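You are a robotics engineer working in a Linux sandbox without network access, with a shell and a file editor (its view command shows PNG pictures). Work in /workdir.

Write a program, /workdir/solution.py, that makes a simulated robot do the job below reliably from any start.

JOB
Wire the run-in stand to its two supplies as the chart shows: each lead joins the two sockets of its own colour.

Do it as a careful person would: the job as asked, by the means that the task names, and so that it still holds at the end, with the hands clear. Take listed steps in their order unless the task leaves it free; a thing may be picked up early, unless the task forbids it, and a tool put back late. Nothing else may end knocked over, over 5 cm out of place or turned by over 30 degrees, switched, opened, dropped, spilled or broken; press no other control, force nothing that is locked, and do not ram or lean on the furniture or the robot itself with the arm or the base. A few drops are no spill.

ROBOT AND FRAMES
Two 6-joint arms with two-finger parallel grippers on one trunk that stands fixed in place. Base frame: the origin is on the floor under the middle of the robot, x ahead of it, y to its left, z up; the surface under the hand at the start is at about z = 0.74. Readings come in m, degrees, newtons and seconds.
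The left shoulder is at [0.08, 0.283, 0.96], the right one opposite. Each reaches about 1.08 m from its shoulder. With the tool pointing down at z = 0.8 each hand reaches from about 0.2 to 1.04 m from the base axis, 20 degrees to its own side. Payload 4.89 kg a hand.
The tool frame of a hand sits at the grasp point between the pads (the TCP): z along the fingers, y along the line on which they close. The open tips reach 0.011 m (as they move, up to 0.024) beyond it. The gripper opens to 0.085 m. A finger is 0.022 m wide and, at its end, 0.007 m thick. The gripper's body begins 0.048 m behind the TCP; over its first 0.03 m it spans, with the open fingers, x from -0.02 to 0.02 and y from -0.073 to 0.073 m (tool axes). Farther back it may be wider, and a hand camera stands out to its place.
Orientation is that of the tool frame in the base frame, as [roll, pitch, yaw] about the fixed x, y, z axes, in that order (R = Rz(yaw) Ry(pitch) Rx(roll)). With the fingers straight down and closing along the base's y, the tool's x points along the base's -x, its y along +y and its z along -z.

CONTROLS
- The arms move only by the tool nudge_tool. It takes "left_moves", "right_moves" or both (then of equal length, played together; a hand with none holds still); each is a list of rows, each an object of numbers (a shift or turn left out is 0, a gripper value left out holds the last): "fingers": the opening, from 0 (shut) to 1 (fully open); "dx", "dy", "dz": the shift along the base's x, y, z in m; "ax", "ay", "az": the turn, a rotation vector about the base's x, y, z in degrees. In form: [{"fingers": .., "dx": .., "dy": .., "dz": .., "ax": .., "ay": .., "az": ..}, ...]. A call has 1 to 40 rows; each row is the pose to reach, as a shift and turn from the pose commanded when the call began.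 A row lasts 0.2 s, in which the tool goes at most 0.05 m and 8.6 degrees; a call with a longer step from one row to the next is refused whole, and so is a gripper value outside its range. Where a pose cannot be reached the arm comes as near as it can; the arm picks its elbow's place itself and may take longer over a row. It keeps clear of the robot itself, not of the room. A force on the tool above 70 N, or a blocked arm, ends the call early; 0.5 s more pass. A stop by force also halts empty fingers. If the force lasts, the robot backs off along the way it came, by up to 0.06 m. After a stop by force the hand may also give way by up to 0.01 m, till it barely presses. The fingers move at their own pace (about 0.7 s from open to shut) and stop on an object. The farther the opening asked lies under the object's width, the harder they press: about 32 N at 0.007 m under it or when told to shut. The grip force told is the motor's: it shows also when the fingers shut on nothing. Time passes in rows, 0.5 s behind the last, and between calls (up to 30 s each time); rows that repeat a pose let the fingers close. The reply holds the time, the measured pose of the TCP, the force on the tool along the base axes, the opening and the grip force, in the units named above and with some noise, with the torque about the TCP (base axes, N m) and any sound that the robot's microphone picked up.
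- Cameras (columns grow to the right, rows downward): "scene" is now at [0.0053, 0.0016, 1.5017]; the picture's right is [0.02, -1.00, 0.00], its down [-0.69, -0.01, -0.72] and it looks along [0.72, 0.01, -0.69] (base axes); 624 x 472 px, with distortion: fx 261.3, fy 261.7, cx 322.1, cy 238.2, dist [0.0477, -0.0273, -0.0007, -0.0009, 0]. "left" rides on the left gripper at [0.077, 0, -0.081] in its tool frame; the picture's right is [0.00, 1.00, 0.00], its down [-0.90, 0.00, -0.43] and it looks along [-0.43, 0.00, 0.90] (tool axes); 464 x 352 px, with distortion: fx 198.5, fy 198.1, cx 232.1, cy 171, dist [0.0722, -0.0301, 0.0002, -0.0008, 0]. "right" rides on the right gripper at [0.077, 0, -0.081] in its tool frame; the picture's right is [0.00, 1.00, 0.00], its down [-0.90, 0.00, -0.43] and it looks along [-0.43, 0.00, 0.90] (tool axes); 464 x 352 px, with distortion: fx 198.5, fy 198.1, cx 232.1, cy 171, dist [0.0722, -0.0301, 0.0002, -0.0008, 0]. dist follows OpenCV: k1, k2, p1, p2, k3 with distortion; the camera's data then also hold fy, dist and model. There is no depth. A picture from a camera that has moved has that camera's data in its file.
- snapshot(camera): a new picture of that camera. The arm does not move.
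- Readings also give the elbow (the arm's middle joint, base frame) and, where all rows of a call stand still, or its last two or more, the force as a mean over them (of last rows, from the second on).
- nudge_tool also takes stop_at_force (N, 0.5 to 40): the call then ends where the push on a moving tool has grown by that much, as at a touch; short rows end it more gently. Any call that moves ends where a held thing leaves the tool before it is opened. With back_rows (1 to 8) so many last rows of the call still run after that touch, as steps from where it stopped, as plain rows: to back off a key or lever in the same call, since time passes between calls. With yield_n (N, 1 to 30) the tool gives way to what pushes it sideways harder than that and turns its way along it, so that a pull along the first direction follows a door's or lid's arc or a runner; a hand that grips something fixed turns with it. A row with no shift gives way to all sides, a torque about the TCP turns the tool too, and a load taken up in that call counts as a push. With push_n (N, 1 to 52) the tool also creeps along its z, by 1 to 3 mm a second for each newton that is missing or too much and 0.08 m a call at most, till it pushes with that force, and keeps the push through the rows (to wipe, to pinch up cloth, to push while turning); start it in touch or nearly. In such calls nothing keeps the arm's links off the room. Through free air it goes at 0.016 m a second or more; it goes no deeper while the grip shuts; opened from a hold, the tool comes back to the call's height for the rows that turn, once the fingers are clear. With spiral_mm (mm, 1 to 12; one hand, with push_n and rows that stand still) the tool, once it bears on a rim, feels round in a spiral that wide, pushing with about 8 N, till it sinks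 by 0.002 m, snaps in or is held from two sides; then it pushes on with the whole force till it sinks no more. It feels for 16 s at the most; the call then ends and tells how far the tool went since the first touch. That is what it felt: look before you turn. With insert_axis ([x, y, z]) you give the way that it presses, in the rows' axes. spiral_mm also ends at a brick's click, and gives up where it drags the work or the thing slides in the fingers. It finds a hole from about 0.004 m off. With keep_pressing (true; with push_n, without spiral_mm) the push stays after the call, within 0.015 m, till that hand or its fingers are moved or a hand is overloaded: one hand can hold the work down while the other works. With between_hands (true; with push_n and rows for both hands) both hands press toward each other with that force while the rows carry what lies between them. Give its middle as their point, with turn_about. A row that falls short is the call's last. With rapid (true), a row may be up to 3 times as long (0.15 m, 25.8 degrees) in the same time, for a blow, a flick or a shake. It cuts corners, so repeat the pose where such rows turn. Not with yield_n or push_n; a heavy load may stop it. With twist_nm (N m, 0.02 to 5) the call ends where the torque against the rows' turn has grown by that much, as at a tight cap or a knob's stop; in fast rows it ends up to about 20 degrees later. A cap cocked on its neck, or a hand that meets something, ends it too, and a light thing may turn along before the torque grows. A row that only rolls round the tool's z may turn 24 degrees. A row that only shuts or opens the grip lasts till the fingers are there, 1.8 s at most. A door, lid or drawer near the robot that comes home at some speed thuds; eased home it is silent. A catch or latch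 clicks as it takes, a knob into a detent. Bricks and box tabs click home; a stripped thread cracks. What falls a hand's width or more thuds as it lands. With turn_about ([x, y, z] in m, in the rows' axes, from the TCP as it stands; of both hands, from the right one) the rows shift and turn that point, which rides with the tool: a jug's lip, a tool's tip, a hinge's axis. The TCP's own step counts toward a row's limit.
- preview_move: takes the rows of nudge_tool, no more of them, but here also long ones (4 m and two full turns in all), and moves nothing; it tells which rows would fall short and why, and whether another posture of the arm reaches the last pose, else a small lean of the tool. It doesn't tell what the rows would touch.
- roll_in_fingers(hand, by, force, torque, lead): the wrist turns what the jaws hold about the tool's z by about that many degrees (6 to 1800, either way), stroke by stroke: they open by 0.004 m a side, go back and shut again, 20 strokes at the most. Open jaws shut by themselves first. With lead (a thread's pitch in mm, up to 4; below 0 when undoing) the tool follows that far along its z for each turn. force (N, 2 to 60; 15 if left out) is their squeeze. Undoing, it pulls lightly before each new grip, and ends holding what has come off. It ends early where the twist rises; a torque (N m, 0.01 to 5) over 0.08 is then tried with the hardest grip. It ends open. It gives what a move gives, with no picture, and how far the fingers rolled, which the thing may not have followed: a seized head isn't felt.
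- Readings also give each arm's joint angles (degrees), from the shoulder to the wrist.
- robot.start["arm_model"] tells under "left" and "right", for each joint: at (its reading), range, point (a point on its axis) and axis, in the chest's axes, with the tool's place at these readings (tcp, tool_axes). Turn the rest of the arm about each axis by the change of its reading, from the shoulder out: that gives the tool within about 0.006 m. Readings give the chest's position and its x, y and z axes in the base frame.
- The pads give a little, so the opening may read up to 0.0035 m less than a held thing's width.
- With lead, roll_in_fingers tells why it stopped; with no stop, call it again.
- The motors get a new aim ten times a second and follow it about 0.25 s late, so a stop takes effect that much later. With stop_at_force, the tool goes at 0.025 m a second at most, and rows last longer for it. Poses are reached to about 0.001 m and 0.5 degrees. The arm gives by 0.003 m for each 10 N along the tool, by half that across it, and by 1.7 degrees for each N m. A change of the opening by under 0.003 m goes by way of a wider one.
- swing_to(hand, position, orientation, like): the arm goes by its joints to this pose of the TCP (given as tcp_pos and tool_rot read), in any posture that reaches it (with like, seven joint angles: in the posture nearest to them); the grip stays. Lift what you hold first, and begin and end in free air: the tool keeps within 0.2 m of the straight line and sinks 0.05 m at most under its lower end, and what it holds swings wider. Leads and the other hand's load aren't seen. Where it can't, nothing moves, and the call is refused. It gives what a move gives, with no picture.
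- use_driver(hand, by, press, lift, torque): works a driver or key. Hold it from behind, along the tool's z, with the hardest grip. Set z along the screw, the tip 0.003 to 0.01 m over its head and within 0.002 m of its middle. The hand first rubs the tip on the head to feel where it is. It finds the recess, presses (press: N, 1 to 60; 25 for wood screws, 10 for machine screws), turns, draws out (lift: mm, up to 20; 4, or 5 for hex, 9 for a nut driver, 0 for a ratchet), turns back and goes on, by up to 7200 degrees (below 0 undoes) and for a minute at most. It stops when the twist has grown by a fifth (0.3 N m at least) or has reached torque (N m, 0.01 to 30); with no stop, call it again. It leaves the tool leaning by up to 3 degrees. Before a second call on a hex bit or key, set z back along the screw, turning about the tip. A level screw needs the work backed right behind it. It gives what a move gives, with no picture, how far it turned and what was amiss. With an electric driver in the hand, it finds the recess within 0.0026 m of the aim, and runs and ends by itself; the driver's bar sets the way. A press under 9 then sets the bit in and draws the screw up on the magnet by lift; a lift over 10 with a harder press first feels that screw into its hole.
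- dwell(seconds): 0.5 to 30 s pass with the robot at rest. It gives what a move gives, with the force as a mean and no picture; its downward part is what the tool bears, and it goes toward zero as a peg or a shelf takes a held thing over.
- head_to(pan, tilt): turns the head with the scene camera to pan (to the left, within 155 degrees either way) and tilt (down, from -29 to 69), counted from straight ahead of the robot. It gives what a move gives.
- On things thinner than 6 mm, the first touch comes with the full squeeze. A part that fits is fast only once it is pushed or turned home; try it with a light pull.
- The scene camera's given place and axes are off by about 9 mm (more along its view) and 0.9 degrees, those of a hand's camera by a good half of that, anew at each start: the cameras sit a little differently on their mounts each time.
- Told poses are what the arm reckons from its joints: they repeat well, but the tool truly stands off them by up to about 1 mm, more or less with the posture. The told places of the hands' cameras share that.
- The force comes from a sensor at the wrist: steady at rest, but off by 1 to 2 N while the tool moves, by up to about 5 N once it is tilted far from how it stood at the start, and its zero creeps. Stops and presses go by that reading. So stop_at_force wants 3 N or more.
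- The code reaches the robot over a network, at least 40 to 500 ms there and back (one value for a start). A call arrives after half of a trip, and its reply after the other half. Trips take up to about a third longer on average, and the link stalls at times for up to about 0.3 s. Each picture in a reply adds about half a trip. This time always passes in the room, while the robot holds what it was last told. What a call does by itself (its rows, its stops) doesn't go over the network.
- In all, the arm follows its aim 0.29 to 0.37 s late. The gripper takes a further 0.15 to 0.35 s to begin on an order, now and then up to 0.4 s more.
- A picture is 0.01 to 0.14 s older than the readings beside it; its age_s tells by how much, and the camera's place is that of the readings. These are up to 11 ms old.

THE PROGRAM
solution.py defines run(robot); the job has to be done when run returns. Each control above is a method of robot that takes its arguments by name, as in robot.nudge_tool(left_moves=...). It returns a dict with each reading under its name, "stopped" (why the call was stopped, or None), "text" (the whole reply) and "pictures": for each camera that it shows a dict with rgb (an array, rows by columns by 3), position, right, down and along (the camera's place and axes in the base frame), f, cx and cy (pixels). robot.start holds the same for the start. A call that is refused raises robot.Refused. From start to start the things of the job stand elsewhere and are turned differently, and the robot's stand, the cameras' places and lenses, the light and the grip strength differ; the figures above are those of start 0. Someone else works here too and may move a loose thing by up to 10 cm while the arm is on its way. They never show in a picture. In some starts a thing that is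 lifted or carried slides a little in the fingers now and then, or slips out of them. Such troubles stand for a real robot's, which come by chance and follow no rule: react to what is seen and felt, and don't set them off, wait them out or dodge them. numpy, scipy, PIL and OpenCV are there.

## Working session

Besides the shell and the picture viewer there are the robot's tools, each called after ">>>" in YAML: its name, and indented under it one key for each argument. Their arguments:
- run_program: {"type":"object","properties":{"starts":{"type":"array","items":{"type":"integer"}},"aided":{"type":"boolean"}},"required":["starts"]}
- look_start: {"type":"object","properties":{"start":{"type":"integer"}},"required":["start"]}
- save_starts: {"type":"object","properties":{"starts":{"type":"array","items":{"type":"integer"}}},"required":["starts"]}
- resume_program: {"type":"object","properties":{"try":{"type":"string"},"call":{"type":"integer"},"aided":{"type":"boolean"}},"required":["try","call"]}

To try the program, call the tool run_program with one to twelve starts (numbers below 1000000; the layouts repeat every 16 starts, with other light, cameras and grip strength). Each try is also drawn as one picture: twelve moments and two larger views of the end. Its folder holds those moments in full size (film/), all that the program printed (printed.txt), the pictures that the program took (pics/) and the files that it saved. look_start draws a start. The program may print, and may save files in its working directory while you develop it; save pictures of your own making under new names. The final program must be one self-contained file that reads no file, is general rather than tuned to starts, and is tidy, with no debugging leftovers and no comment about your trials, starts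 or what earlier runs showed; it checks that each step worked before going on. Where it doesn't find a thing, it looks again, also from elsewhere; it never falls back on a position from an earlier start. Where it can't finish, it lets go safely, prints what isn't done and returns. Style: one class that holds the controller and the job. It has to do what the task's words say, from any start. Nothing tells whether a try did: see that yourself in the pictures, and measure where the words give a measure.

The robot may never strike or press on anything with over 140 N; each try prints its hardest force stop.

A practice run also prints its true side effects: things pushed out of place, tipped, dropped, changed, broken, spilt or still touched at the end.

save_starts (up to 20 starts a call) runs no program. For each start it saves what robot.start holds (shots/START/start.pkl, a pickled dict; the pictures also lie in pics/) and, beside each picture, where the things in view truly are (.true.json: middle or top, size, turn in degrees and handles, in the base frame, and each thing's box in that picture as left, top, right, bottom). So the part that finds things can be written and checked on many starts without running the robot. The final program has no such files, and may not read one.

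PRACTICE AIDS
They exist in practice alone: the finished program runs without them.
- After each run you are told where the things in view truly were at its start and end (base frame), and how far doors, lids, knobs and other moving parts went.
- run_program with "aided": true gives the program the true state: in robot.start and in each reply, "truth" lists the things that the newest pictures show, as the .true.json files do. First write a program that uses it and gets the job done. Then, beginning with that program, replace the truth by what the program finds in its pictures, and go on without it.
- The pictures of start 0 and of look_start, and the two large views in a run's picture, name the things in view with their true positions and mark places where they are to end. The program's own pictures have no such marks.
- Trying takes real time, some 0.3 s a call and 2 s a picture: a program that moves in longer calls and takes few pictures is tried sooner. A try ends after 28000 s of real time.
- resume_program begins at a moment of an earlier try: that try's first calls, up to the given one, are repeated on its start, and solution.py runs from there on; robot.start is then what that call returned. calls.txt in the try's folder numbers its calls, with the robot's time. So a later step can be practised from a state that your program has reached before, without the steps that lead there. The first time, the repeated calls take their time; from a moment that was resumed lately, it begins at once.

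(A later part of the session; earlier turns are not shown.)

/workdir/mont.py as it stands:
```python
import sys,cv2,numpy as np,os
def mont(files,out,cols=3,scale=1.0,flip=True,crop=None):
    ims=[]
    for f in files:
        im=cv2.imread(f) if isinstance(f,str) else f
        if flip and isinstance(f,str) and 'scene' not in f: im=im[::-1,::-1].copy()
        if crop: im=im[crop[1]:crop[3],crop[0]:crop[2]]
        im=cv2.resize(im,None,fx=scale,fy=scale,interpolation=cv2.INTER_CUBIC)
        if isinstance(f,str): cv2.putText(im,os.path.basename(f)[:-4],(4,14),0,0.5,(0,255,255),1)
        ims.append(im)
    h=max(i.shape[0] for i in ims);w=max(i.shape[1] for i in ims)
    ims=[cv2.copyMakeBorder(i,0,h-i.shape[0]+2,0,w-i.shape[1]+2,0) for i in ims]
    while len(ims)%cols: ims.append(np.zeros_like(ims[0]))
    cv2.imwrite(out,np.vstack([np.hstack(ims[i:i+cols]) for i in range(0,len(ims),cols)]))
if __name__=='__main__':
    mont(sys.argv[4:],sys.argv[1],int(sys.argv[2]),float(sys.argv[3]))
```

```bash
cd /workdir; sed -n 1,290p src/40_job.py
```

```text
    # ---------------------------------------------------------------- looking about

    def spot(self, hand, ahead, outward):
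        """A place on the table, counted from the foot of the stand's face and outward to this hand's side."""
        foot = np.r_[self.bench.place[:2], self.table[hand]]
        return foot + np.array([ahead, outward * SIDE[hand]]) @ self.axes(self.bench.yaw)[:2]

    def located(self, hand, places):
        """How far ahead of the stand's face these places are, and how far outward."""
        ahead, left, _ = self.axes(self.bench.yaw)
        return (places - self.bench.place) @ ahead, (places - self.bench.place) @ left * SIDE[hand]

    def over(self, hand, place, turn, gap=None):
        """Goes to a pose by way of a height that clears the boxes."""
        here, now = self.pose(hand)
        safe = self.table[hand] + 0.145
        rise = self.within_reach(hand, np.r_[here[:2], max(here[2], safe)], now)
        return self.travel(hand, (rise, now), (np.r_[place[:2], max(place[2], safe)], turn), (place, turn), gap=gap)

    def take_over(self, hand):
        """Puts the working hand aside, unless it is this one."""
        if self.working not in (hand, None):
            self.over(self.working, np.array([0.5, 0.45 * SIDE[self.working], 1.1]), self.attitude(0, 0))
        self.working = hand

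    def look_down(self, hand, spot, height, tilt=-8, yaw=None):
        """A picture from above a spot on the table, or from as near to it as the arm gets."""
        turn = self.attitude(self.bench.yaw if yaw is None else yaw, tilt)
        place = np.r_[spot[:2], self.table[hand] + height] - turn @ CAMERA
        self.over(hand, self.within_reach(hand, place, turn), turn, STRADDLE)
        return self.paint(self.look(hand))

    def scan(self, hand, colours):
        """Pictures of this hand's half of the table; from more places if a lead is missing or keeps giving trouble."""
        def views(*spots):
            return [self.look_down(hand, self.spot(hand, ahead, outward), 0.3) for ahead, outward in spots]

        ground = self.ground(views((-0.14, 0.1), (-0.33, 0.1), (-0.33, 0.38), (-0.14, 0.38)))
        if any(not self.in_sight(ground, colour) or self.records[colour].tries % 4 == 3 for colour in colours):
            ground = self.ground(ground.views + views((-0.03, 0.48), (-0.1, 0.24), (-0.2, -0.1)))
        return ground

    @staticmethod
    def in_sight(ground, colour):
        """Whether about half of a lead or more shows."""
        return ground.masks[colour].sum() * CELL ** 2 > 2.5 * CABLE_RADIUS * LOOP_LENGTH

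    def loose_plugs(self, views, colour):
        """The plugs of a colour that lie about, without those that sit in sockets."""
        wired = self.sockets_of(colour, wired=True)
        plugs = []
        for view in views:
            seated = [self.project(view, s.place - 0.012 * self.axes(s.yaw)[0]) for s in wired]
            for plug in self.find_plugs(view, colour):
                pixel = self.project(view, self.middle(plug))
                if plug.misfit < 0.15 and all(np.linalg.norm(pixel - at) > 8 for at in seated):
                    plug.view = view
                    plugs.append(plug)
        return self.distinct(plugs)[:2 - len(wired)]

    def plug_offset(self, view, colour, place, yaw, ways, hidden):
        """How far along these ways from a place a level plug shows; None if it doesn't show."""
        def pose(offset):
            return np.r_[place + offset @ ways, yaw, 0]

        offset = np.zeros(len(ways))
        for _ in range(3):
            patch = self.plug_patch(view, colour, pose(offset), hidden)
            if not patch:
                return None
            offset = self.solve(lambda x: self.patch_misses(patch, pose(x)), offset, np.full(len(ways), 1e-4))
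        return offset @ ways if patch.own.sum() > 20 else None

    def looks_seated(self, view, socket):
        """Whether a plug of the socket's colour shows in it, and doesn't stick out."""
        ahead = self.axes(socket.yaw)[:1]
        ring = self.silhouette(view, [socket.place + self.circles(socket.yaw, [RING_RADIUS], 16)[0]], 1)
        offset = self.plug_offset(view, socket.colour, socket.place, socket.yaw, ahead, view.fingers | ring)
        return offset is not None and abs(offset @ ahead[0]) < 0.0055

    def inspect(self, hand):
        """Looks whether the boxes have moved and the plugs still sit home, and feels for those in doubt."""
        view = self.look_down(hand, self.spot(hand, -0.1, 0.15), 0.25, 15)
        self.follow_box(view, hand, 0.002)
        self.follow_box(view, "stand", 0.005)
        doubtful = [s for s in self.sockets if s.hand == hand
                    and (s.wired != self.looks_seated(view, s) or s.wired and hand in self.shaken)]
        self.shaken.discard(hand)
        for socket in doubtful:
            self.reseat(socket)

    # ---------------------------------------------------------------- handling a plug

    def hold_pose(self, place, yaw, pitch=0.0, roll=0.0):
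        """The tool's pose when it holds a plug that has this place, heading and rise, rolled about the plug's axis."""
        axes = self.axes(yaw, pitch)
        spin = self.spin(axes[0], roll)
        return place + spin @ (HOLD @ axes), spin @ self.attitude(yaw, TILT + pitch)

    def roll_for(self, socket):
        """The least roll that keeps the gripper off the neighbouring box and the socket within reach."""
        def cost(roll):
            pose = self.hold_pose(socket.place, socket.yaw, roll=roll)
            return (abs(roll) + 5000 * max(0.012 - self.box_room(socket.hand, *pose, but=socket.box), 0)
                    + 2000 * self.overreach(socket.hand, *pose))

        return min(range(-30, 31, 5), key=cost)

    def grip_plug(self, hand):
        self.shift(hand, np.zeros(3), gap=0.0)
        return self.holds_plug(hand)

    def holds_plug(self, hand):
        return 0.0105 < self.gap(hand) < 0.0135

    def let_go(self, hand):
        self.shift(hand, np.zeros(3), gap=STRADDLE)
        place, turn = self.pose(hand)
        self.travel(hand, (place - 0.035 * turn[:, 2], turn), step=0.015)

    def set_down(self, hand):
        """Lowers whatever the hand holds till it bears, and lets it go."""
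        if 0.001 < self.gap(hand) < 0.016:
            self.shift(hand, min(self.table[hand] + FINGER_TIP + 0.01 - self.pose(hand)[0][2], 0) * UP, stop_at_force=4)
        self.let_go(hand)

    def size_up(self, top, plug):
        """Goes above a plug and measures how it lies; one that seems tipped or propped up is seen from the side too."""
        hand = top.hand
        rest = self.table[hand] + PLUG_RADIUS
        place, turn = self.hold_pose(plug.place, plug.yaw)
        if not self.over(hand, place + 0.068 * UP, turn, STRADDLE):
            return None
        views = [top, self.paint(self.look(hand))]
        level, free = (self.fit_plug(views, plug.colour, plug.pose, loose) for loose in (1, 5))
        if not level or level.misfit > 0.2 or level.seen < 0.5:
            return None
        if free and (abs(free.pitch) > 4 or abs(free.place[2] - rest) > 0.0025):
            sides = [self.middle(level) + side * self.axes(level.yaw)[1] for side in (-0.16, 0.16)]
            side = min(sides, key=lambda at: np.linalg.norm(at - self.spot(hand, -0.25, 0.25)))
            views.insert(0, self.look_down(hand, side, 0.24, yaw=level.yaw))
            if not self.over(hand, place + 0.068 * UP, turn):
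                return None
            flat, free = (self.fit_plug(views, plug.colour, level.pose, loose) for loose in (0.1, 5))
            if flat and free and free.misfit < 0.9 * flat.misfit and abs(free.pitch) < 35:
                free.place[2] = max(free.place[2], rest - 0.0003)
                return free
        level.place[2], level.pitch = rest, 0.0
        return level

    def pick(self, hand, plug):
        """Takes a plug by its body; gives it as last seen, with how far short of the full depth it is held, or None."""
        top = self.look_down(hand, self.middle(plug), 0.24)
        seen = self.loose_plugs([top], plug.colour)
        plug = min(seen, key=lambda other: np.linalg.norm(other.place - plug.place), default=None)
        plug = plug and not self.hindrance(top, plug) and self.size_up(top, plug)
        if not plug:
            return None
        clearance = self.tip_clearance(top, plug)
        if clearance > CABLE_RADIUS and self.choosy(plug.colour):
            return None
        full, turn = self.hold_pose(plug.place, plug.yaw, plug.pitch)
        lowest = min((full + turn @ (x, 0, FINGER_TIP))[2] for x in (-0.011, 0.011))
        place = full + max(self.table[hand] + clearance - lowest, 0) * UP
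        if self.travel(hand, (place + 0.018 * UP, turn), step=0.02):
            self.shift(hand, place - self.pose(hand)[0], step=0.004, stop_at_force=5)
            plug.short = self.pose(hand)[0][2] - full[2]
            if plug.short < 0.005 and self.grip_plug(hand):
                return plug
        self.let_go(hand)
        return None

    def carry(self, hand, plug, socket, roll):
        """Lifts the plug clear and brings it before and above the socket."""
        place, turn = self.pose(hand)
        goal, goal_turn = self.hold_pose(socket.place - 0.045 * self.axes(socket.yaw)[0], socket.yaw, roll=roll)
        start = place - 0.012 * self.axes(plug.yaw)[0] + 0.008 * UP
        top = self.table[hand] + CARRY_HEIGHT + HOLD[2]
        way = [(start, turn), (np.r_[start[:2], top], turn)]
        ahead = self.axes(self.bench.yaw)[0]
        limit = min(s.place @ ahead for s in self.sockets if s.hand == hand) - 0.075
        for corner, corner_turn in ((start, turn), (goal, goal_turn)):
            way.append((np.r_[(corner - max(corner @ ahead - limit, 0) * ahead)[:2], top], corner_turn))
        return self.travel(hand, *way, (np.r_[goal[:2], top], goal_turn), step=0.02) and self.holds_plug(hand)

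    def held_offset(self, hand, plug, socket, roll):
        """How the held plug is shifted from its intended place in the fingers; None if it isn't seen."""
        view = self.paint(self.look(hand))
        place, turn = view.tool
        ahead = self.axes(socket.yaw)[0]
        low = -plug.short * self.spin(ahead, roll) @ UP
        front = place - self.hold_pose(np.zeros(3), socket.yaw, roll=roll)[0] + low
        offset = self.plug_offset(view, socket.colour, front, socket.yaw, np.array([ahead, turn[:, 1]]), view.hidden)
        return None if offset is None else low + offset

    def push_home(self, hand, home, turn, ahead):
        """Pushes the held plug straight ahead; tells whether it snapped in."""
        for _ in range(2):
            if self.holds_plug(hand):
                here = self.pose(hand)[0]
                self.travel(hand, (here + ((home - here) @ ahead + 0.009) * ahead, turn), step=0.002, stop_at_force=22)
                if self.heard("snap"):
                    return True
        return False

    def insert(self, hand, plug, socket, roll):
        """Puts the held plug into a socket, feeling for the hole if the straight way fails."""
        offset = self.held_offset(hand, plug, socket, roll)
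        if offset is None:
            return False
        ahead, left, _ = self.axes(socket.yaw)
        home, turn = self.hold_pose(socket.place - offset + max(offset @ ahead, 0) * ahead, socket.yaw, roll=roll)
        back = (0.018 + max(offset @ ahead, 0)) * ahead
        self.travel(hand, (home - back, turn), step=0.012)
        aside = self.find_hole(self.look(hand), socket)
        if aside is None and not socket.doubted:
            socket.doubted = True
        else:
            if abs(aside or 0) > 0.0015:
                home = home + aside * left
                self.travel(hand, (home - back, turn))
            if self.push_home(hand, home, turn, ahead):
                return True
            self.travel(hand, (home - back, turn), step=0.005)
            if self.holds_plug(hand):
                self.shift(hand, 0.012 * ahead, step=0.002, stop_at_force=4)
                self.nudge(hand, np.zeros((3, 6)), push_n=16, spiral_mm=5, insert_axis=ahead.tolist())
                if self.heard("snap") or self.push_home(hand, home, turn, ahead):
                    return True
        self.travel(hand, (home - 0.035 * ahead, turn), step=0.005)
        return False

    def put_back(self, hand, place, yaw):
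        """Lays the held plug down here."""
        place, turn = self.hold_pose(place, yaw)
        here, now = self.pose(hand)
        top = self.table[hand] + CARRY_HEIGHT + HOLD[2]
        away = np.r_[here[:2], top] - 0.03 * self.axes(self.bench.yaw)[0]
        self.travel(hand, (away, now), (np.r_[place[:2], top], turn), (place + 0.016 * UP, turn), step=0.02)
        self.shift(hand, -0.013 * UP, step=0.004, stop_at_force=4)

    def plug_in(self, hand, plug, socket):
        """Takes a plug from the table to its socket; tells whether it is in."""
        record = self.records[socket.colour]
        plug = self.pick(hand, plug)
        if not plug:
            record.balked = True
            return False
        roll = self.roll_for(socket)
        socket.wired = bool(self.carry(hand, plug, socket, roll) and self.insert(hand, plug, socket, roll))
        if not socket.wired:
            print(f"The {socket.colour} plug", "missed its socket." if self.holds_plug(hand) else "slipped.")
        if not socket.wired and self.gap(hand) > 0.002:
            self.put_back(hand, plug.place, plug.yaw)
            record.misses += 1
            record.balked = record.misses % 2 == 0
        self.let_go(hand)
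        return socket.wired

    def grip_seated(self, socket):
        """Takes the plug that is in a socket; gives the tool's pose, or None if the fingers find no plug."""
        hand, roll = socket.hand, self.roll_for(socket)
        place, turn = self.hold_pose(socket.place - 0.002 * self.axes(socket.yaw)[0], socket.yaw, roll=roll)
        if (self.over(hand, place - 0.035 * turn[:, 2], turn, STRADDLE)
                and self.travel(hand, (place, turn), step=0.005, stop_at_force=6)):
            socket.wired = self.grip_plug(hand)
            if socket.wired:
                return place, turn
        return None

    def reseat(self, socket):
        """Presses a plug home once more, or finds that it has left its socket."""
        pose = self.grip_seated(socket)
        if pose:
            self.push_home(socket.hand, *pose, self.axes(socket.yaw)[0])
        elif not socket.wired:
            print(f"The {socket.colour} plug is not in its socket.")
        self.let_go(socket.hand)

    def unplug(self, socket):
        """Draws a plug out of its socket again and lays it down before it."""
        hand, ahead = socket.hand, self.axes(socket.yaw)[0]
        if self.grip_seated(socket):
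            shaken = self.shaken
            self.shift(hand, -0.03 * ahead, step=0.003)
            self.shaken, socket.wired = shaken, False
            self.put_back(hand, np.r_[(socket.place - 0.09 * ahead)[:2], self.table[hand] + 0.018], socket.yaw)
        self.let_go(hand)
```

```bash
cd /workdir; sed -n 290,560p src/40_job.py
```

```text
    # ---------------------------------------------------------------- handling a cable

    def grip_cable(self, hand, colour, place, yaw):
        """Takes a cable near this place, on the table or where it juts out over the edge."""
        turn = self.attitude(yaw, 0)
        self.records[colour].bad_holds.append(place)
        if not self.over(hand, place + 0.085 * UP, turn, 0.016):
            return False
        view = self.paint(self.look(hand))
        steps = np.arange(-0.01, 0.0101, 0.001)
        places = self.patch_of_table(hand, place, yaw, steps[::4], steps).reshape(-1, 3)
        places = places[~np.isnan(self.cable_headings([view], colour, places))]
        if not len(places):
            return False
        self.travel(hand, (places.mean(0) + (FINGER_TIP + 0.006) * UP, turn), step=0.02)
        if not self.shift(hand, -0.022 * UP, step=0.002, stop_at_force=3):
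            self.shift(hand, 0.0005 * UP)
        self.shift(hand, np.zeros(3), gap=0.0)
        if 0.0012 < self.gap(hand) < 0.0045:
            self.records[colour].bad_holds.clear()
            return True
        self.let_go(hand)
        return False

    def trail(self, hand, hang, end, yaw):
        """The tool's places while it trails a hanging length of lead onto the table, with its share of a lean."""
        level = np.r_[end[:2], self.table[hand] + FINGER_TIP]
        curve = ((1.3, 1.12, 0.5), (0.9, 0.94, 0.5), (0.57, 0.69, 0.7), (0.29, 0.41, 1), (0, 0.12, 1))
        return [(level + (hang + 0.05) * UP, 0.5)] + [
            (level + reach * min(hang, LOOP_LENGTH) * self.axes(yaw)[0] + height * hang * UP, share)
            for reach, height, share in curve]

    def lay_down(self, hand, hang, end, yaw, turn, lean):
        """Lifts the held cable till its plugs hang free, and trails them onto the table so that they point this way."""
        here, now = self.pose(hand)
        way = [(place, self.spin(self.axes(yaw)[1], -share * lean) @ turn)
               for place, share in self.trail(hand, hang, end, yaw)]
        inward = self.axes(self.bench.yaw)[0] * max(-0.29 - self.located(hand, here)[0], 0)
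        lifted = self.within_reach(hand, np.r_[(here + inward)[:2], way[0][0][2]], now)
        way = [(self.within_reach(hand, *pose), pose[1]) for pose in way]
        if self.travel(hand, (lifted, now), step=0.015) and self.travel(hand, *way, step=0.02):
            self.let_go(hand)
            return True
        print("A cable slipped or was stopped on its way.")
        self.set_down(hand)
        return False

    def free_lane(self, ground, colour):
        """How far out, beside the supply, a lead can be laid clear of the others."""
        hand = ground.hand
        ahead, outward = self.located(hand, self.other_leads(ground, colour))
        weights = np.where(ahead > -0.2, 1, 0.1) * CELL ** 2
        edge = self.located(hand, self.boxes[hand].place)[1] + self.boxes[hand].half
        lanes = np.arange(edge + 0.09, 0.511 if hand == "left" else 0.6, 0.01)
        return min(lanes, default=0.51, key=lambda lane: lane + 500 * weights[np.abs(outward - lane) < 0.06].sum())

    @staticmethod
    def other_leads(ground, colour):
        return ground.points[np.any([mask for name, mask in ground.masks.items() if name != colour], 0)]

    def holds_on(self, ground, lead):
        """A lead's points, its loose end, their distance from it along the cable, and the headings of good holds."""
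        own = ground.points[ground.masks[lead.colour]][::3]
        heads = [self.middle(plug) for plug in lead.plugs]
        if not heads:
            seated = [s.place for s in self.sockets_of(lead.colour, wired=True)]
            heads = [own[self.along_lead(own, seated).argmax()] if seated else own[-1]]
        yaws = self.cable_headings(ground.views, lead.colour, own)
        yaws[[self.overreach(ground.hand, place + 0.085 * UP, self.attitude(0, 0)) > 0.01 for place in own]] = np.nan
        for count, place in enumerate(self.records[lead.colour].bad_holds[-3:], 1):
            yaws[np.linalg.norm(own - place, axis=1) < 0.015 * count] = np.nan
        return own, np.mean(heads, 0), self.along_lead(own, heads), yaws

    def draw_out(self, ground, lead):
        """Takes a lead by its loop and draws it out; gives the length that will hang and a heading across it."""
        hand = ground.hand
        own, head, far, yaws = self.holds_on(ground, lead)
        off = np.abs(far - min(far.max(), LOOP_LENGTH))
        k = np.argmin(off + np.isnan(yaws))
        if np.isnan(yaws[k]) or not self.grip_cable(hand, lead.colour, own[k], yaws[k]):
            return None
        here, turn = self.pose(hand)
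        x, y, _ = head - own[off.argmin()]
        heading = np.degrees(np.arctan2(y, x))
        draw = np.clip(self.located(hand, here)[0] + 0.33, 0, 0.1)
        drawn = np.r_[(here - draw * self.axes(heading)[0])[:2], self.table[hand] + FINGER_TIP + 0.03]
        if not self.travel(hand, (self.within_reach(hand, drawn, turn), turn), step=0.015):
            self.set_down(hand)
            return None
        return LOOP_LENGTH + off[k], np.copysign(90, yaws[k] - np.clip(heading, -60, 60))

    def lay_aside(self, ground, lead):
        """Lays a lead down beside the supply, plugs ahead."""
        hand, drawn = ground.hand, self.draw_out(ground, lead)
        if not drawn:
            return False
        hang, across = drawn
        end = self.spot(hand, -0.3, self.free_lane(ground, lead.colour))
        end[0] = max(end[0], SHOULDER[0] + FOLD + WRIST / 2)
        lean = np.degrees(np.arcsin(min((end[0] - SHOULDER[0] - FOLD) / WRIST, 0.7)))
        return self.lay_down(hand, hang, end, self.bench.yaw, self.attitude(self.bench.yaw + across, 0), lean)

    def hand_back(self, ground, lead):
        """Lays a lead of the other hand across the middle of the table, with its loop towards that hand."""
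        hand, drawn = ground.hand, self.draw_out(ground, lead)
        if drawn:
            self.lay_down(hand, drawn[0], self.spot(hand, -0.27, -0.14), self.bench.yaw + 90 * SIDE[hand],
                          self.attitude(self.bench.yaw, 0), 0)

    def tow(self, ground, lead):
        """Moves the loose end of a half-wired lead to a clear place, without straining the cable."""
        hand = ground.hand
        seated = self.sockets_of(lead.colour, wired=True)[0].place
        own, head, far, yaws = self.holds_on(ground, lead)
        slack = self.along_lead(own, [seated]) - 0.05
        lifted = np.hypot(np.linalg.norm((own - seated)[:, :2], axis=1), far + 0.075 - SOCKET_HEIGHT)
        fit = ~np.isnan(yaws) & (far > 0.05) & (far < 0.15) & (lifted < slack)
        k = np.argmin(far + ~fit)
        if not fit[k]:
            return False
        hang = far[k] + 0.025
        heading = yaws[k] + 180 * ((head - own[k]) @ self.axes(yaws[k])[0] < 0)
        others = self.other_leads(ground, lead.colour)[::5]

        def cost(end, yaw):
            plug = end + far[k] * self.axes(yaw)[0]
            ahead, outward = self.located(hand, plug)
            room = np.linalg.norm((others - plug)[:, :2], axis=1).min(initial=0.07)
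            return 10 * (max(ahead + 0.12, 0) + max(outward - 0.52, 0)) - room - 0.1 * np.linalg.norm(end - seated)

        choices = [(self.spot(hand, ahead, outward), self.bench.yaw + swing * SIDE[hand])
                   for ahead in np.arange(-0.3, -0.14, 0.025)
                   for outward in self.located(hand, seated)[1] + np.arange(0, 0.26, 0.025) for swing in (30, 60, 90)]
        choices = [choice for choice in choices if all(np.linalg.norm(place - FINGER_TIP * UP - seated) < slack[k]
                                                       for place, _ in self.trail(hand, hang, *choice))]
        if not choices:
            return False
        end, yaw = min(choices, key=lambda choice: cost(*choice))
        by = (yaw - heading + 180) % 360 - 180
        grip = min((yaws[k] - 180, yaws[k], yaws[k] + 180), key=lambda g: max(abs(g), abs(g + by)))
        if not self.grip_cable(hand, lead.colour, own[k], grip):
            return False
        self.lay_down(hand, hang, end, yaw, self.attitude(grip + by, 0), 0)
        return True

    # ---------------------------------------------------------------- the job

    def sockets_of(self, colour, wired):
        return [s for s in self.sockets if s.colour == colour and s.wired == wired]

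    def choosy(self, colour):
        """Whether it is still worth laying a lead anew rather than wiring it from an awkward place."""
        record = self.records[colour]
        return not self.sockets_of(colour, wired=True) and record.laid < 2 and record.tries < 5

    def first_move(self, free, plugs, sockets):
        """The cost, plug and socket of the best beginning: a short way, on which the cable stays off the other plug."""
        def cost(plug, socket):
            total = np.linalg.norm(socket.place - plug.place)
            for other in plugs:
                if other is not plug:
                    ahead, left, _ = self.axes(plug.yaw)
                    bend = socket.place - 0.08 * self.axes(socket.yaw)[0]
                    path = np.r_[np.linspace(socket.place, bend, 10), np.linspace(bend, plug.place - 0.17 * ahead, 30)]
                    nearest = min((path - self.middle(other))[:, :2], key=np.linalg.norm)
                    room = np.linalg.norm(nearest) * np.sign(nearest @ left[:2] * ((plug.place - other.place) @ left))
                    total += 20 * max(0.04 - room, 0)
            return total

        moves = [(cost(plug, socket), plug, socket) for plug in free for socket in sockets]
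        return min(moves, key=lambda move: move[0])

    def rate(self, ground, colour):
        """How a lead lies, the first move if it can be wired as it lies, and how good a next choice it is."""
        record, sockets = self.records[colour], self.sockets_of(colour, wired=False)
        plugs = self.loose_plugs(ground.views, colour)
        free = [plug for plug in plugs if not self.hindrance(plug.view, plug)]
        choosy = self.choosy(colour)
        above = self.lying_on(ground, colour) if choosy else set()
        move = self.first_move(free, plugs, sockets) if free and not (above or record.balked or record.astray) else None
        if move and choosy and not record.laid and (len(free) < 2 or move[0] > 0.33):
            move = None
        loose = {name for name in above if len(self.sockets_of(name, wired=False)) == 2}
        outward = max((self.located(ground.hand, plug.place)[1] for plug in plugs), default=0)
        cost = 100 * len(sockets) + 3 * len(loose) + (not move) - 0.1 * outward
        return SimpleNamespace(colour=colour, plugs=plugs, loose=loose, move=move, cost=cost)

    def advance(self, ground, lead):
        """Wires a lead if it lies well; else brings it to lie well."""
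        hand, record = ground.hand, self.records[lead.colour]
        seated = self.sockets_of(lead.colour, wired=True)
        in_sight = self.in_sight(ground, lead.colour)
        record.tries += 1
        record.balked = False
        if lead.move:
            _, plug, socket = lead.move
            if self.plug_in(hand, plug, socket):
                for other in lead.plugs:
                    if other is not plug:
                        self.plug_in(hand, other, self.sockets_of(lead.colour, wired=False)[0])
                        record.balked = False
        elif record.astray:
            record.astray = False
            if in_sight and not seated:
                self.hand_back(ground, lead)
        elif seated:
            if in_sight and record.tows < 2 and self.tow(ground, lead):
                record.tows += 1
            else:
                self.unplug(seated[0])
                record.tows, record.balked = 0, True
        elif in_sight and self.located(hand, ground.points[ground.masks[lead.colour]])[1].min() > -0.22:
            record.laid += self.lay_aside(ground, lead)
        else:
            record.astray = True

    def work(self, hand, may_wait):
        """One round: checks what is wired, then advances the uppermost lead. Tells "done", "waiting" or "worked"."""
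        self.take_over(hand)
        self.inspect(hand)
        colours = {s.colour for s in self.sockets if not s.wired and self.records[s.colour].tries < TRIES_PER_LEAD
                   and (s.hand == hand) != self.records[s.colour].astray}
        if not colours:
            return "done"
        ground = self.scan(hand, colours)
        lead = min((self.rate(ground, colour) for colour in sorted(colours)), key=lambda lead: lead.cost)
        if may_wait and lead.loose - colours:
            return "waiting"
        self.advance(ground, lead)
        return "worked"

    def wire_all(self, hands):
        """Works round by round, till each hand has looked and found nothing left to do."""
        outcome, unchecked = "worked", set(hands)
        for _ in range(ROUNDS):
            if outcome != "worked":
                hands = hands[::-1]
            try:
                outcome = self.work(hands[-1], may_wait=outcome == "worked")
            except (self.robot.Refused, ValueError) as trouble:
                print("A step was broken off:", trouble)
                self.set_down(hands[-1])
                outcome = "worked"
            if outcome == "worked":
                unchecked = set(hands)
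            elif outcome == "done":
                unchecked = (unchecked - {hands[-1]}) | (self.shaken & set(hands))
                if not unchecked:
                    return

    def run(self):
        """Finds the sockets, wires the leads, puts the hands aside and reports."""
        hands = [hand for hand in SIDE if any(self.survey(hand, closer) for closer in (0, 0.02, -0.02))]
        if hands:
            self.bench = SimpleNamespace(place=self.boxes["stand"].place, yaw=self.boxes["stand"].yaw)
            self.wire_all(hands)
        self.take_over(None)
        undone = [colour for colour in COLOURS if len(self.sockets_of(colour, wired=True)) < 2]
        print("Not wired: " + ", ".join(undone) if undone else "All leads are wired.")
```

```bash
cd /workdir; cat src/30_leads.py
```

```text
    # ---------------------------------------------------------------- seeing the leads

    @staticmethod
    def finger_parts(gap):
        """Corner points of the gripper's convex parts in the tool's axes."""
        tip = FINGER_TIP - 0.0133 * (gap / 0.085) ** 3
        inner = gap / 2
        slabs = [[(0.011, inner, inner + 0.007, tip), (0.011, inner, inner + 0.007, tip - 0.0375)],
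                 [(0.0075, inner + 0.006, inner + 0.011, tip - 0.004),
                  (0.0085, inner + 0.006, inner + 0.015, tip - 0.012),
                  (0.0135, inner + 0.002, inner + 0.02, tip - 0.036)],
                 [(0.0195, inner + 0.002, inner + 0.016, tip - 0.038), (0.0195, 0.008, 0.03, -0.08),
                  (0.0135, inner, inner + 0.03, tip - 0.04), (0.0135, 0.03, 0.055 + 0.2 * gap, -0.05)]]
        parts = [np.array([(sx * x, sy * y, z) for x, *ys, z in slab for y in ys for sx in (-1, 1)])
                 for slab in slabs for sy in (-1, 1)]
        return parts + [np.array([(x, y, z) for x in (-0.02, 0.02) for y in (-0.03, 0.03) for z in (-0.05, -0.08)])]

    def box_corners(self, box, hand):
        ahead, left, _ = self.axes(box.yaw)
        foot = np.r_[box.place[:2], self.table[hand]]
        return np.array([foot + a * ahead + b * left + c * UP for a in (0, BOX_DEPTH)
                         for b in (-box.half, box.half) for c in (0, BOX_HEIGHT)])

    def silhouette(self, view, parts, margin=0):
        """Mask of the pixels that these convex parts of the room cover."""
        mask = np.zeros(view.rgb.shape[:2], np.uint8)
        for points in parts:
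            between = (points[:, None] + points[None]).reshape(-1, 3) / 2
            hull = cv2.convexHull(np.round(self.project(view, between)).astype(np.int32))
            cv2.fillConvexPoly(mask, hull, 1)
        return cv2.dilate(mask, np.ones((2 * margin + 1,) * 2, np.uint8)) > 0

    def paint(self, view):
        """Adds to a view how strongly each pixel has each lead's colour, and which pixels hand and boxes hide."""
        place, turn = view.tool
        hand = self.silhouette(view, [place + part @ turn.T for part in self.finger_parts(view.gap)], 1)
        view.boxes = self.silhouette(view, [self.box_corners(b, view.hand) for b in self.boxes.values()], 1)
        view.hidden = hand | view.boxes
        rgb = cv2.GaussianBlur(view.rgb, (0, 0), 0.6)
        tint = rgb / np.maximum(rgb[..., 1:2], 1)
        matlike = ~view.hidden & (np.abs(tint - MAT_TINT).max(2) < 0.13) & (tint[..., ::2].max(2) < 0.92)
        mat = np.median(rgb[matlike if matlike.sum() > 500 else ~hand], 0)
        view.ratio = ratio = rgb / mat
        bright = ratio.mean(2)
        chroma = (ratio - bright[..., None]) / (bright[..., None] + 0.08)
        matlike = ~view.hidden & (np.linalg.norm(chroma, axis=2) < 0.07) & (bright < 1.45)
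        level = np.maximum((cv2.GaussianBlur(bright * matlike, (0, 0), 9) + 0.01)
                           / (cv2.GaussianBlur(matlike.astype(np.float32), (0, 0), 9) + 0.01), 0.6)
        names = [name for name in COLOURS if name != "white"]
        hues = np.array([np.array(COLOURS[name]) / np.mean(COLOURS[name]) - 1 for name in names])
        sizes = np.linalg.norm(hues, axis=1)
        along = chroma @ (hues / sizes[:, None]).T
        nearest = along.argmax(2)
        view.colours = {}
        for k, name in enumerate(names):
            part = np.clip(np.where(nearest == k, along[..., k] / sizes[k], 0), 0, 1)
            view.colours[name] = (part / (part + (1 - part) * np.mean(COLOURS[name]))).astype(np.float32)
        pale = np.clip((0.33 - np.linalg.norm(chroma, axis=2)) / 0.1, 0, 1)
        white = pale * np.clip((np.minimum(ratio[..., 0], ratio[..., 2]) / level - 1.05) / 0.65, 0, 1)
        for name in names:
            view.colours[name] *= 1 - white
        view.colours["white"] = white.astype(np.float32)
        view.likeness = dict(zip(names, np.moveaxis(along, 2, 0)), white=white)
        dull = (bright < 0.68) & (self.others(view, None) < 0.45)
        view.fingers = hand & (cv2.dilate(dull.astype(np.uint8), np.ones((3, 3), np.uint8)) > 0)
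        view.hidden = view.fingers | view.boxes
        lit = np.clip((ratio.max(2) / level - 0.85) / 0.25, 0, 1)
        view.thin = {name: cv2.morphologyEx(layer, cv2.MORPH_TOPHAT, np.ones((25, 25), np.uint8))
                     * (lit if COLOURS[name][0] > 1.5 else 1) for name, layer in view.colours.items()}
        return view

    @staticmethod
    def others(view, colour):
        return np.max([layer for name, layer in view.colours.items() if name != colour], 0)

    def plug_points(self, place, yaw, pitch, shape):
        """Corners of one eight-sided part of a plug."""
        angles = (np.arange(8) + 0.5) * np.pi / 4
        corners = [(s, r * np.cos(a) / np.cos(np.pi / 8), r * np.sin(a) / np.cos(np.pi / 8))
                   for s, r in shape for a in angles]
        return place + np.array(corners) @ self.axes(yaw, pitch)

    def outside(self, view, pixels, pose, shapes):
        """How far these pixels lie outside the picture of a plug's parts; pose is place, heading and rise."""
        nearest = np.inf
        for shape in shapes:
            corners = self.project(view, self.plug_points(pose[:3], pose[3], pose[4], shape))
            hull = corners[cv2.convexHull(corners.astype(np.float32), returnPoints=False).ravel()]
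            edges = np.roll(hull, -1, 0) - hull
            normals = edges[:, ::-1] * (1, -1) / np.maximum(np.linalg.norm(edges, axis=1, keepdims=True), 1e-9)
            nearest = np.minimum(nearest, (pixels @ normals.T - (hull * normals).sum(1)).max(1))
        return nearest

    def plug_patch(self, view, colour, pose, hidden):
        """The usable pixels round a plug, and how much of its colour they have."""
        middle = pose[:3] - 0.018 * self.axes(pose[3], pose[4])[0]
        scale = view.focus[0] / max((middle - view.eye) @ view.frame[:, 2], 0.03)
        reach = int(0.045 * scale) + 4
        u, v = np.round(self.project(view, middle)).astype(int)
        height, width = hidden.shape
        rows, cols = np.meshgrid(np.arange(max(v - reach, 0), min(v + reach, height)),
                                 np.arange(max(u - reach, 0), min(u + reach, width)), indexing="ij")
        rows, cols = rows.ravel(), cols.ravel()
        pixels = np.c_[cols, rows].astype(float)
        if not len(pixels):
            return None
        distance = self.outside(view, pixels, pose, (BODY, SLEEVE))
        own = view.colours[colour][rows, cols]
        usable = (distance < 0.003 * scale + 1.5) & ~hidden[rows, cols]
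        usable &= ndimage.maximum_filter(self.others(view, colour) * (view.colours[colour] < 0.2), 3)[rows, cols] < 0.45
        core = distance < -0.8
        if (usable & core).sum() < 12:
            return None
        full = max(np.percentile(own[usable & core], 50), 0.5)
        return SimpleNamespace(view=view, pixels=pixels[usable], own=np.clip(own[usable] / full, 0, 1),
                               seen=(usable & core).sum() / core.sum())

    def patch_misses(self, patch, pose):
        distance = self.outside(patch.view, patch.pixels, pose, (BODY, SLEEVE, TAIL))
        return 0.5 - 0.5 * np.tanh(distance / 1.1) - patch.own

    def fit_plug(self, views, colour, pose, loose=1.0):
        """Fits a plug that lies on or near the table to its outlines in these views."""
        rest = self.table[views[0].hand] + PLUG_RADIUS
        for _ in range(2):
            patches = [p for p in (self.plug_patch(v, colour, pose, v.hidden) for v in views) if p]
            if not patches:
                return None

            def misses(x):
                return np.concatenate([self.patch_misses(p, x) for p in patches]
                                      + [[(x[2] - rest) / (0.002 * loose), x[4] / (6 * loose)]])

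            pose = self.solve(misses, pose, np.array([1e-4, 1e-4, 1e-4, 0.3, 0.3]))
        misfit = max(np.sum(self.patch_misses(p, pose) ** 2) / max(np.sum(p.own), 1) for p in patches)
        return SimpleNamespace(colour=colour, pose=pose, place=pose[:3], yaw=(pose[3] + 180) % 360 - 180, pitch=pose[4],
                               misfit=misfit, seen=patches[-1].seen if patches[-1].view is views[-1] else 0.0)

    @staticmethod
    def solve(misses, start, steps):
        """Damped least squares by finite differences of the given steps."""
        x, now = np.array(start, float), misses(start)
        for _ in range(10):
            slopes = np.stack([misses(x + step) - now for step in np.diag(steps)], 1)
            normal = slopes.T @ slopes
            move = -np.linalg.solve(normal + 1e-4 * np.eye(len(x)) * (1 + normal), slopes.T @ now)
            move /= max(np.abs(move).max() / 25, 1)
            x = x + move * steps
            now = misses(x)
            if np.abs(move).max() < 0.5:
                break
        return x

    def find_plugs(self, view, colour):
        """The plugs of this colour that lie on the table in a view, best first."""
        rest = self.table[view.hand] + PLUG_RADIUS
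        own = np.clip(view.colours[colour] / 0.75, 0, 1) * ~view.hidden
        own_or_covered = np.maximum(own, 0.5 * ((self.others(view, colour) > 0.4) | view.hidden))
        xs, ys = np.meshgrid(np.arange(-0.3, 0.3, 0.0015), np.arange(-0.36, 0.36, 0.0015), indexing="ij")
        grid = np.stack([xs + view.eye[0], ys + view.eye[1], np.full_like(xs, rest)], -1)
        thick = ndimage.gaussian_filter(self.sample(view, own, grid), 2.6)
        peaks = grid[(thick == ndimage.maximum_filter(thick, 7)) & (thick > 0.5)]
        inside = [(s, t) for s in np.arange(-0.021, 0, 0.003) for t in (-0.004, 0, 0.004)]
        inside += [(s, 0) for s in np.arange(-0.042, -0.022, 0.002)]
        beside = [(s, t) for s in np.arange(-0.021, 0, 0.006) for t in (-0.0105, 0.0105)]
        beside += [(s, t) for s in (-0.036, -0.04) for t in (-0.0065, 0.0065)]
        beside += [(s, t) for s in (0.007, 0.01, 0.013) for t in (-0.002, 0, 0.002)]
        yaws = np.arange(-180, 180, 10)
        frames = np.array([self.axes(yaw)[:2] for yaw in yaws])
        inside, beside = (np.einsum("pk,ykd->ypd", points, frames)[:, None] for points in (inside, beside))
        fronts = np.array([(s, t) for s in (0.006, 0.009, 0.012, 0.015, 0.018) for t in (-0.002, 0, 0.002)])
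        plugs = []
        for peak in peaks:
            places = peak + np.einsum("fk,ykd->yfd", fronts, frames)
            score = sum(sign * self.sample(view, own_or_covered, places[:, :, None] + points, 0.5).mean(2)
                        for sign, points in ((1, inside), (-1, beside)))
            i, k = np.unravel_index(score.argmax(), score.shape)
            if score[i, k] > 0.4 and all(np.linalg.norm(p.place - places[i, k]) > 0.006 for p in plugs):
                plug = self.fit_plug([view], colour, np.r_[places[i, k], yaws[i], 0.0], loose=0.1)
                if plug and plug.misfit < 0.3 and plug.seen > 0.35:
                    plugs.append(plug)
        return self.distinct(plugs)

    def distinct(self, plugs):
        """The best sighting of each plug, best first."""
        best = []
        for plug in sorted(plugs, key=lambda p: p.misfit / p.seen):
            if all(np.linalg.norm(self.middle(plug) - self.middle(other)) > 0.011 for other in best):
                best.append(plug)
        return best

    def middle(self, plug):
        return plug.place - 0.012 * self.axes(plug.yaw, plug.pitch)[0]
```

```bash
cd /workdir; cd runs/017_start4013; wc -l calls.txt; sed -n 1,3p calls.txt | cut -c1-250; ls pics | grep png | tail -150 | tr '\n' ' '; cat ../../tmp/v.py; cat ../../off.py
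```

```text
773 calls.txt
1 3.0 s nudge_tool
2 5.5 s nudge_tool
3 5.6 s snapshot
506_right.png 511_right.png 513_right.png 519_right.png 521_right.png 523_right.png 530_right.png 532_right.png 537_right.png 541_left.png 543_left.png 545_left.png 547_left.png 549_left.png 551_left.png 553_left.png 555_left.png 557_left.png 559_left.png 561_left.png 570_left.png 572_left.png 574_left.png 576_left.png 578_left.png 580_left.png 582_left.png 584_left.png 586_left.png 588_left.png 590_left.png 592_left.png 594_left.png 596_left.png 599_left.png 601_left.png 603_left.png 605_left.png 607_left.png 609_left.png 611_left.png 613_left.png 615_left.png 617_left.png 619_left.png 621_left.png 623_left.png 625_left.png 627_left.png 630_left.png 632_left.png 634_left.png 636_left.png 638_left.png 640_left.png 642_left.png 644_left.png 646_left.png 648_left.png 650_left.png 652_left.png 654_left.png 656_left.png 658_left.png 660_left.png 662_left.png 665_left.png 667_left.png 669_left.png 671_left.png 673_left.png 675_left.png 677_left.png 679_left.png 681_left.png 683_left.png 685_left.png 687_left.png 689_left.png 691_left.png 693_left.png 695_left.png 697_left.png 700_left.png 702_left.png 704_left.png 706_left.png 708_left.png 710_left.png 712_left.png 714_left.png 716_left.png 718_left.png 720_left.png 722_left.png 724_left.png 726_left.png 728_left.png 730_left.png 732_left.png 734_left.png 737_left.png 739_left.png 741_left.png 743_left.png 745_left.png 747_left.png 749_left.png 751_left.png 753_left.png 755_left.png 757_left.png 759_left.png 761_left.png 763_left.png 765_left.png 767_left.png 769_left.png 772_left.png 774_left.png 776_left.png 778_left.png 780_left.png 782_left.png 784_left.png 786_left.png 788_left.png 790_left.png 792_left.png 794_left.png 796_left.png 798_left.png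 800_left.png 802_left.png 804_left.png 806_left.png 808_left.png 810_left.png 813_left.png 815_left.png 817_left.png 819_left.png 821_left.png 823_left.png 825_left.png 827_left.png 829_left.png 831_left.png 833_left.png 836_right.png # ortho views: v.py "[(run,[calls])]" cols ; nearest look_down at or after each call
import sys;sys.path.insert(0,'/workdir');sys.path.insert(0,'/workdir/tmp')
from off import *
from mont import mont
ims=[];cell=float(sys.argv[3]) if len(sys.argv)>3 else 0.0016
for run,calls in eval(sys.argv[1]):
    j,V=load('runs/'+run)
    for c in calls:
        n=1
        if isinstance(c,tuple): c,n=c
        P=[v for v in V if v.tag.startswith('look_down') and v.call>=c][:n]
        if not P: continue
        h=P[0].hand;sg=S.SIDE[h]
        ys=np.arange(0.62,-0.1,-cell) if sg>0 else np.arange(0.1,-0.62,-cell)
        pts=j.patch_of_table(h,j.bench.place,j.bench.yaw,np.arange(0.06,-0.45,-cell),ys)
        im=np.zeros(pts.shape,np.uint8);near=np.full(pts.shape[:2],9.)
        for v in P:
            j.paint(v);d=np.linalg.norm(pts-v.eye,axis=-1)+j.sample(v,v.fingers.astype(np.float32),pts,5.0)
            m=(d<near)&(d<3);near[m]=d[m];im[m]=j.sample(v,v.rgb,pts[m]).astype(np.uint8)[...,::-1]
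        cv2.putText(im,f'{run[4:]} #{P[0].call}',(4,14),0,0.5,(0,255,255),1);ims.append(im)
mont(ims,'tmp/a.png',int(sys.argv[2]),1.0)
import sys,pickle,glob,json,types,numpy as np,cv2
from types import SimpleNamespace as NS
np.set_printoptions(precision=4,suppress=True,linewidth=200)
def build(extra=''):
    return ''.join(open(f).read() for f in sorted(glob.glob('/workdir/src/[0-9]*.py')))+extra
S=types.ModuleType('S');exec(compile(build(),'all','exec'),S.__dict__)
def read(run):
    out=[]
    with open(run+'/log.pkl','rb') as f:
        while True:
            try: d=pickle.load(f)
            except (EOFError,pickle.UnpicklingError): return out
            out+=d if isinstance(d,list) else [d]
def load(run,state=None):
    j=S.Patcher(NS(start={}))
    for k,v in pickle.load(open((state or run)+'/state.pkl','rb')).items(): setattr(j,k,v)
    for n,b in j.boxes.items():
        if not hasattr(b,'colours'):
            b.colours=dict(left='yellow red green blue',right='orange white purple',stand='red yellow blue green white orange purple')[n].split();b.spacing=(b.half-0.024)*2/(len(b.colours)-1)
    V=[]
    if j.bench is None: j.bench=j.boxes['stand']
    for d in read(run):
        v=NS(**d);v.rgb=v.rgb.astype(np.float32);j.mounted(v,j.mount[v.hand]);V.append(v)
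    return j,V
PAL=dict(red=(0,0,255),orange=(0,140,255),yellow=(0,255,255),green=(0,255,0),blue=(255,80,0),purple=(255,0,200),white=(255,255,255))
def seg(v):
    im=sum(np.clip(v.colours[c],0,1)[...,None]*np.array(PAL[c]) for c in PAL)
    im=np.clip(im,0,255);im[v.hidden]=im[v.hidden]*0.5+50
    return im.astype(np.uint8)
def draw(j,v,plugs,sc=2,base=None):
    im=cv2.resize(v.rgb[:,:,::-1].astype(np.uint8) if base is None else base,None,fx=sc,fy=sc,interpolation=cv2.INTER_CUBIC)
    for p in plugs:
        for sh in (S.BODY,S.SLEEVE):
            c=j.project(v,j.plug_points(p.place,p.yaw,p.pitch,sh))
            cv2.polylines(im,[cv2.convexHull(np.round(((c+.5)*sc-.5)*16).astype(np.int32))],True,(0,0,0),1,cv2.LINE_AA,4)
    return im[::-1,::-1].copy()
```

```bash
cd /workdir; cat > tmp/m.py <<'E'
import sys,cv2,numpy as np
run=sys.argv[1];names=sys.argv[2].split();cols=int(sys.argv[3]);sc=float(sys.argv[4]) if len(sys.argv)>4 else 1
ims=[]
for n in names:
    im=cv2.imread(f'runs/{run}/pics/{n}.png')[::-1,::-1]
    im=cv2.resize(im,None,fx=sc,fy=sc,interpolation=cv2.INTER_CUBIC if sc>1 else cv2.INTER_AREA)
    cv2.putText(im,n,(4,14),0,0.5,(0,255,255),1);ims.append(im)
while len(ims)%cols: ims.append(ims[0]*0)
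cv2.imwrite('tmp/a.png',np.vstack([np.hstack(ims[i:i+cols]) for i in range(0,len(ims),cols)]))
E
python3 tmp/m.py 017_start4013 "825_left 827_left 829_left 831_left 833_left 561_left" 3; ls runs/017_start4013/pics | grep png | head -155 | tr '\n' ' '
```

```text
000_left.png 000_right.png 000_scene.png 004_left.png 006_left.png 009_left.png 011_left.png 013_left.png 016_left.png 018_left.png 022_right.png 025_right.png 027_right.png 030_right.png 032_right.png 034_right.png 037_right.png 039_right.png 042_right.png 044_right.png 047_right.png 049_right.png 052_right.png 055_right.png 073_right.png 076_right.png 078_right.png 081_right.png 083_right.png 086_right.png 088_right.png 094_right.png 097_right.png 103_right.png 105_right.png 112_right.png 115_right.png 121_right.png 123_right.png 125_right.png 128_right.png 130_right.png 133_right.png 148_right.png 151_right.png 153_right.png 155_right.png 157_right.png 159_right.png 162_right.png 167_right.png 170_right.png 175_right.png 177_right.png 184_right.png 186_right.png 192_right.png 194_right.png 196_right.png 199_right.png 201_right.png 204_left.png 207_left.png 209_left.png 211_left.png 213_left.png 215_left.png 218_left.png 223_left.png 225_left.png 231_left.png 233_left.png 238_left.png 240_left.png 246_left.png 248_left.png 250_left.png 252_left.png 255_left.png 257_left.png 271_left.png 274_left.png 276_left.png 278_left.png 280_left.png 282_left.png 284_left.png 290_left.png 292_left.png 297_left.png 299_left.png 306_left.png 308_left.png 313_left.png 315_left.png 317_left.png 319_left.png 322_left.png 324_left.png 338_left.png 340_left.png 342_left.png 344_left.png 346_left.png 348_left.png 350_left.png 356_left.png 358_left.png 363_left.png 365_left.png 372_left.png 374_left.png 379_left.png 381_left.png 383_left.png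 385_left.png 387_left.png 391_right.png 393_right.png 395_right.png 397_right.png 399_right.png 401_right.png 417_right.png 419_right.png 421_right.png 424_right.png 426_right.png 428_right.png 430_right.png 435_right.png 437_right.png 442_right.png 444_right.png 446_right.png 449_right.png 451_right.png 453_right.png 463_right.png 465_right.png 467_right.png 470_right.png 472_right.png 474_right.png 476_right.png 478_right.png 480_right.png 494_right.png 496_right.png 498_right.png 500_right.png 502_right.png 504_right.png 506_right.png 511_right.png 
```

View /workdir/tmp/a.png

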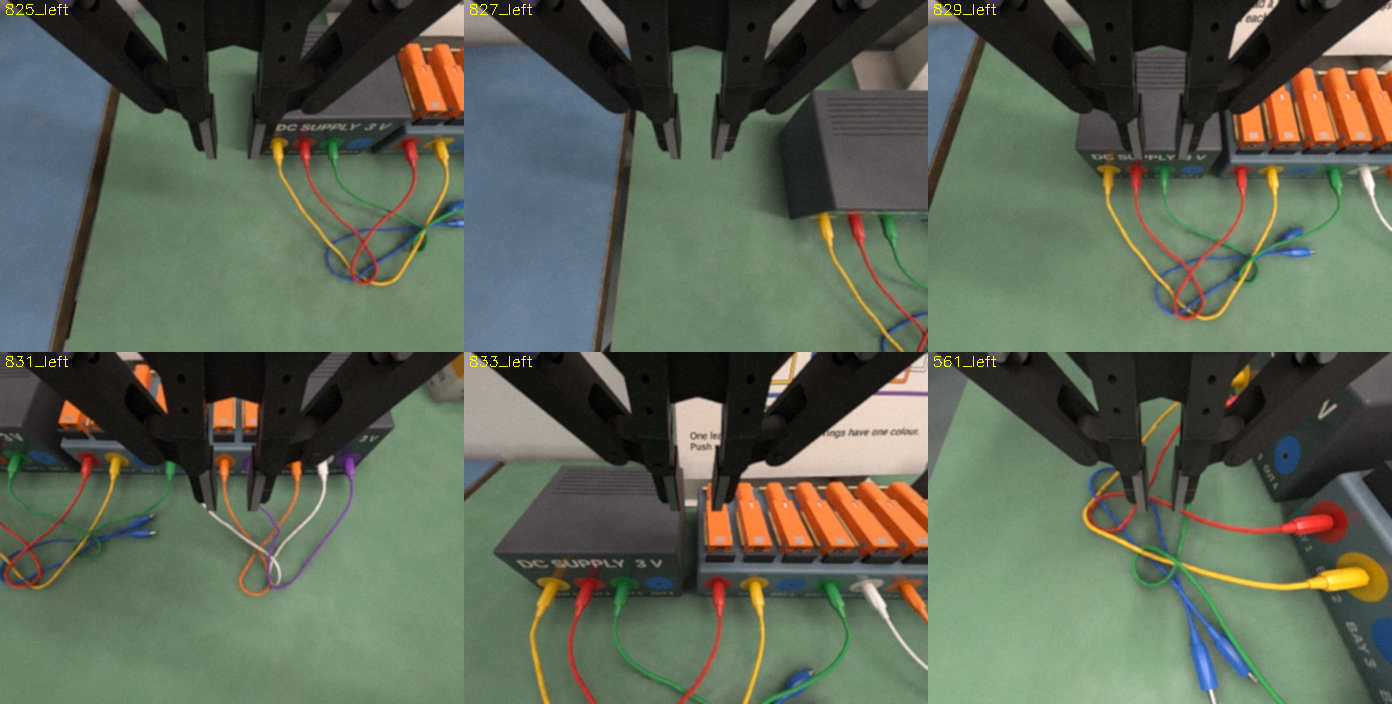

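```bash
cd /workdir; python3 tmp/m.py 017_start4013 "207_left 209_left 248_left 274_left 315_left 340_left 381_left 395_right 397_right 421_right 444_right 446_right 467_right 470_right 472_right 498_right 500_right 543_left 545_left 551_left" 4 0.75
```

```text
(no output)
```

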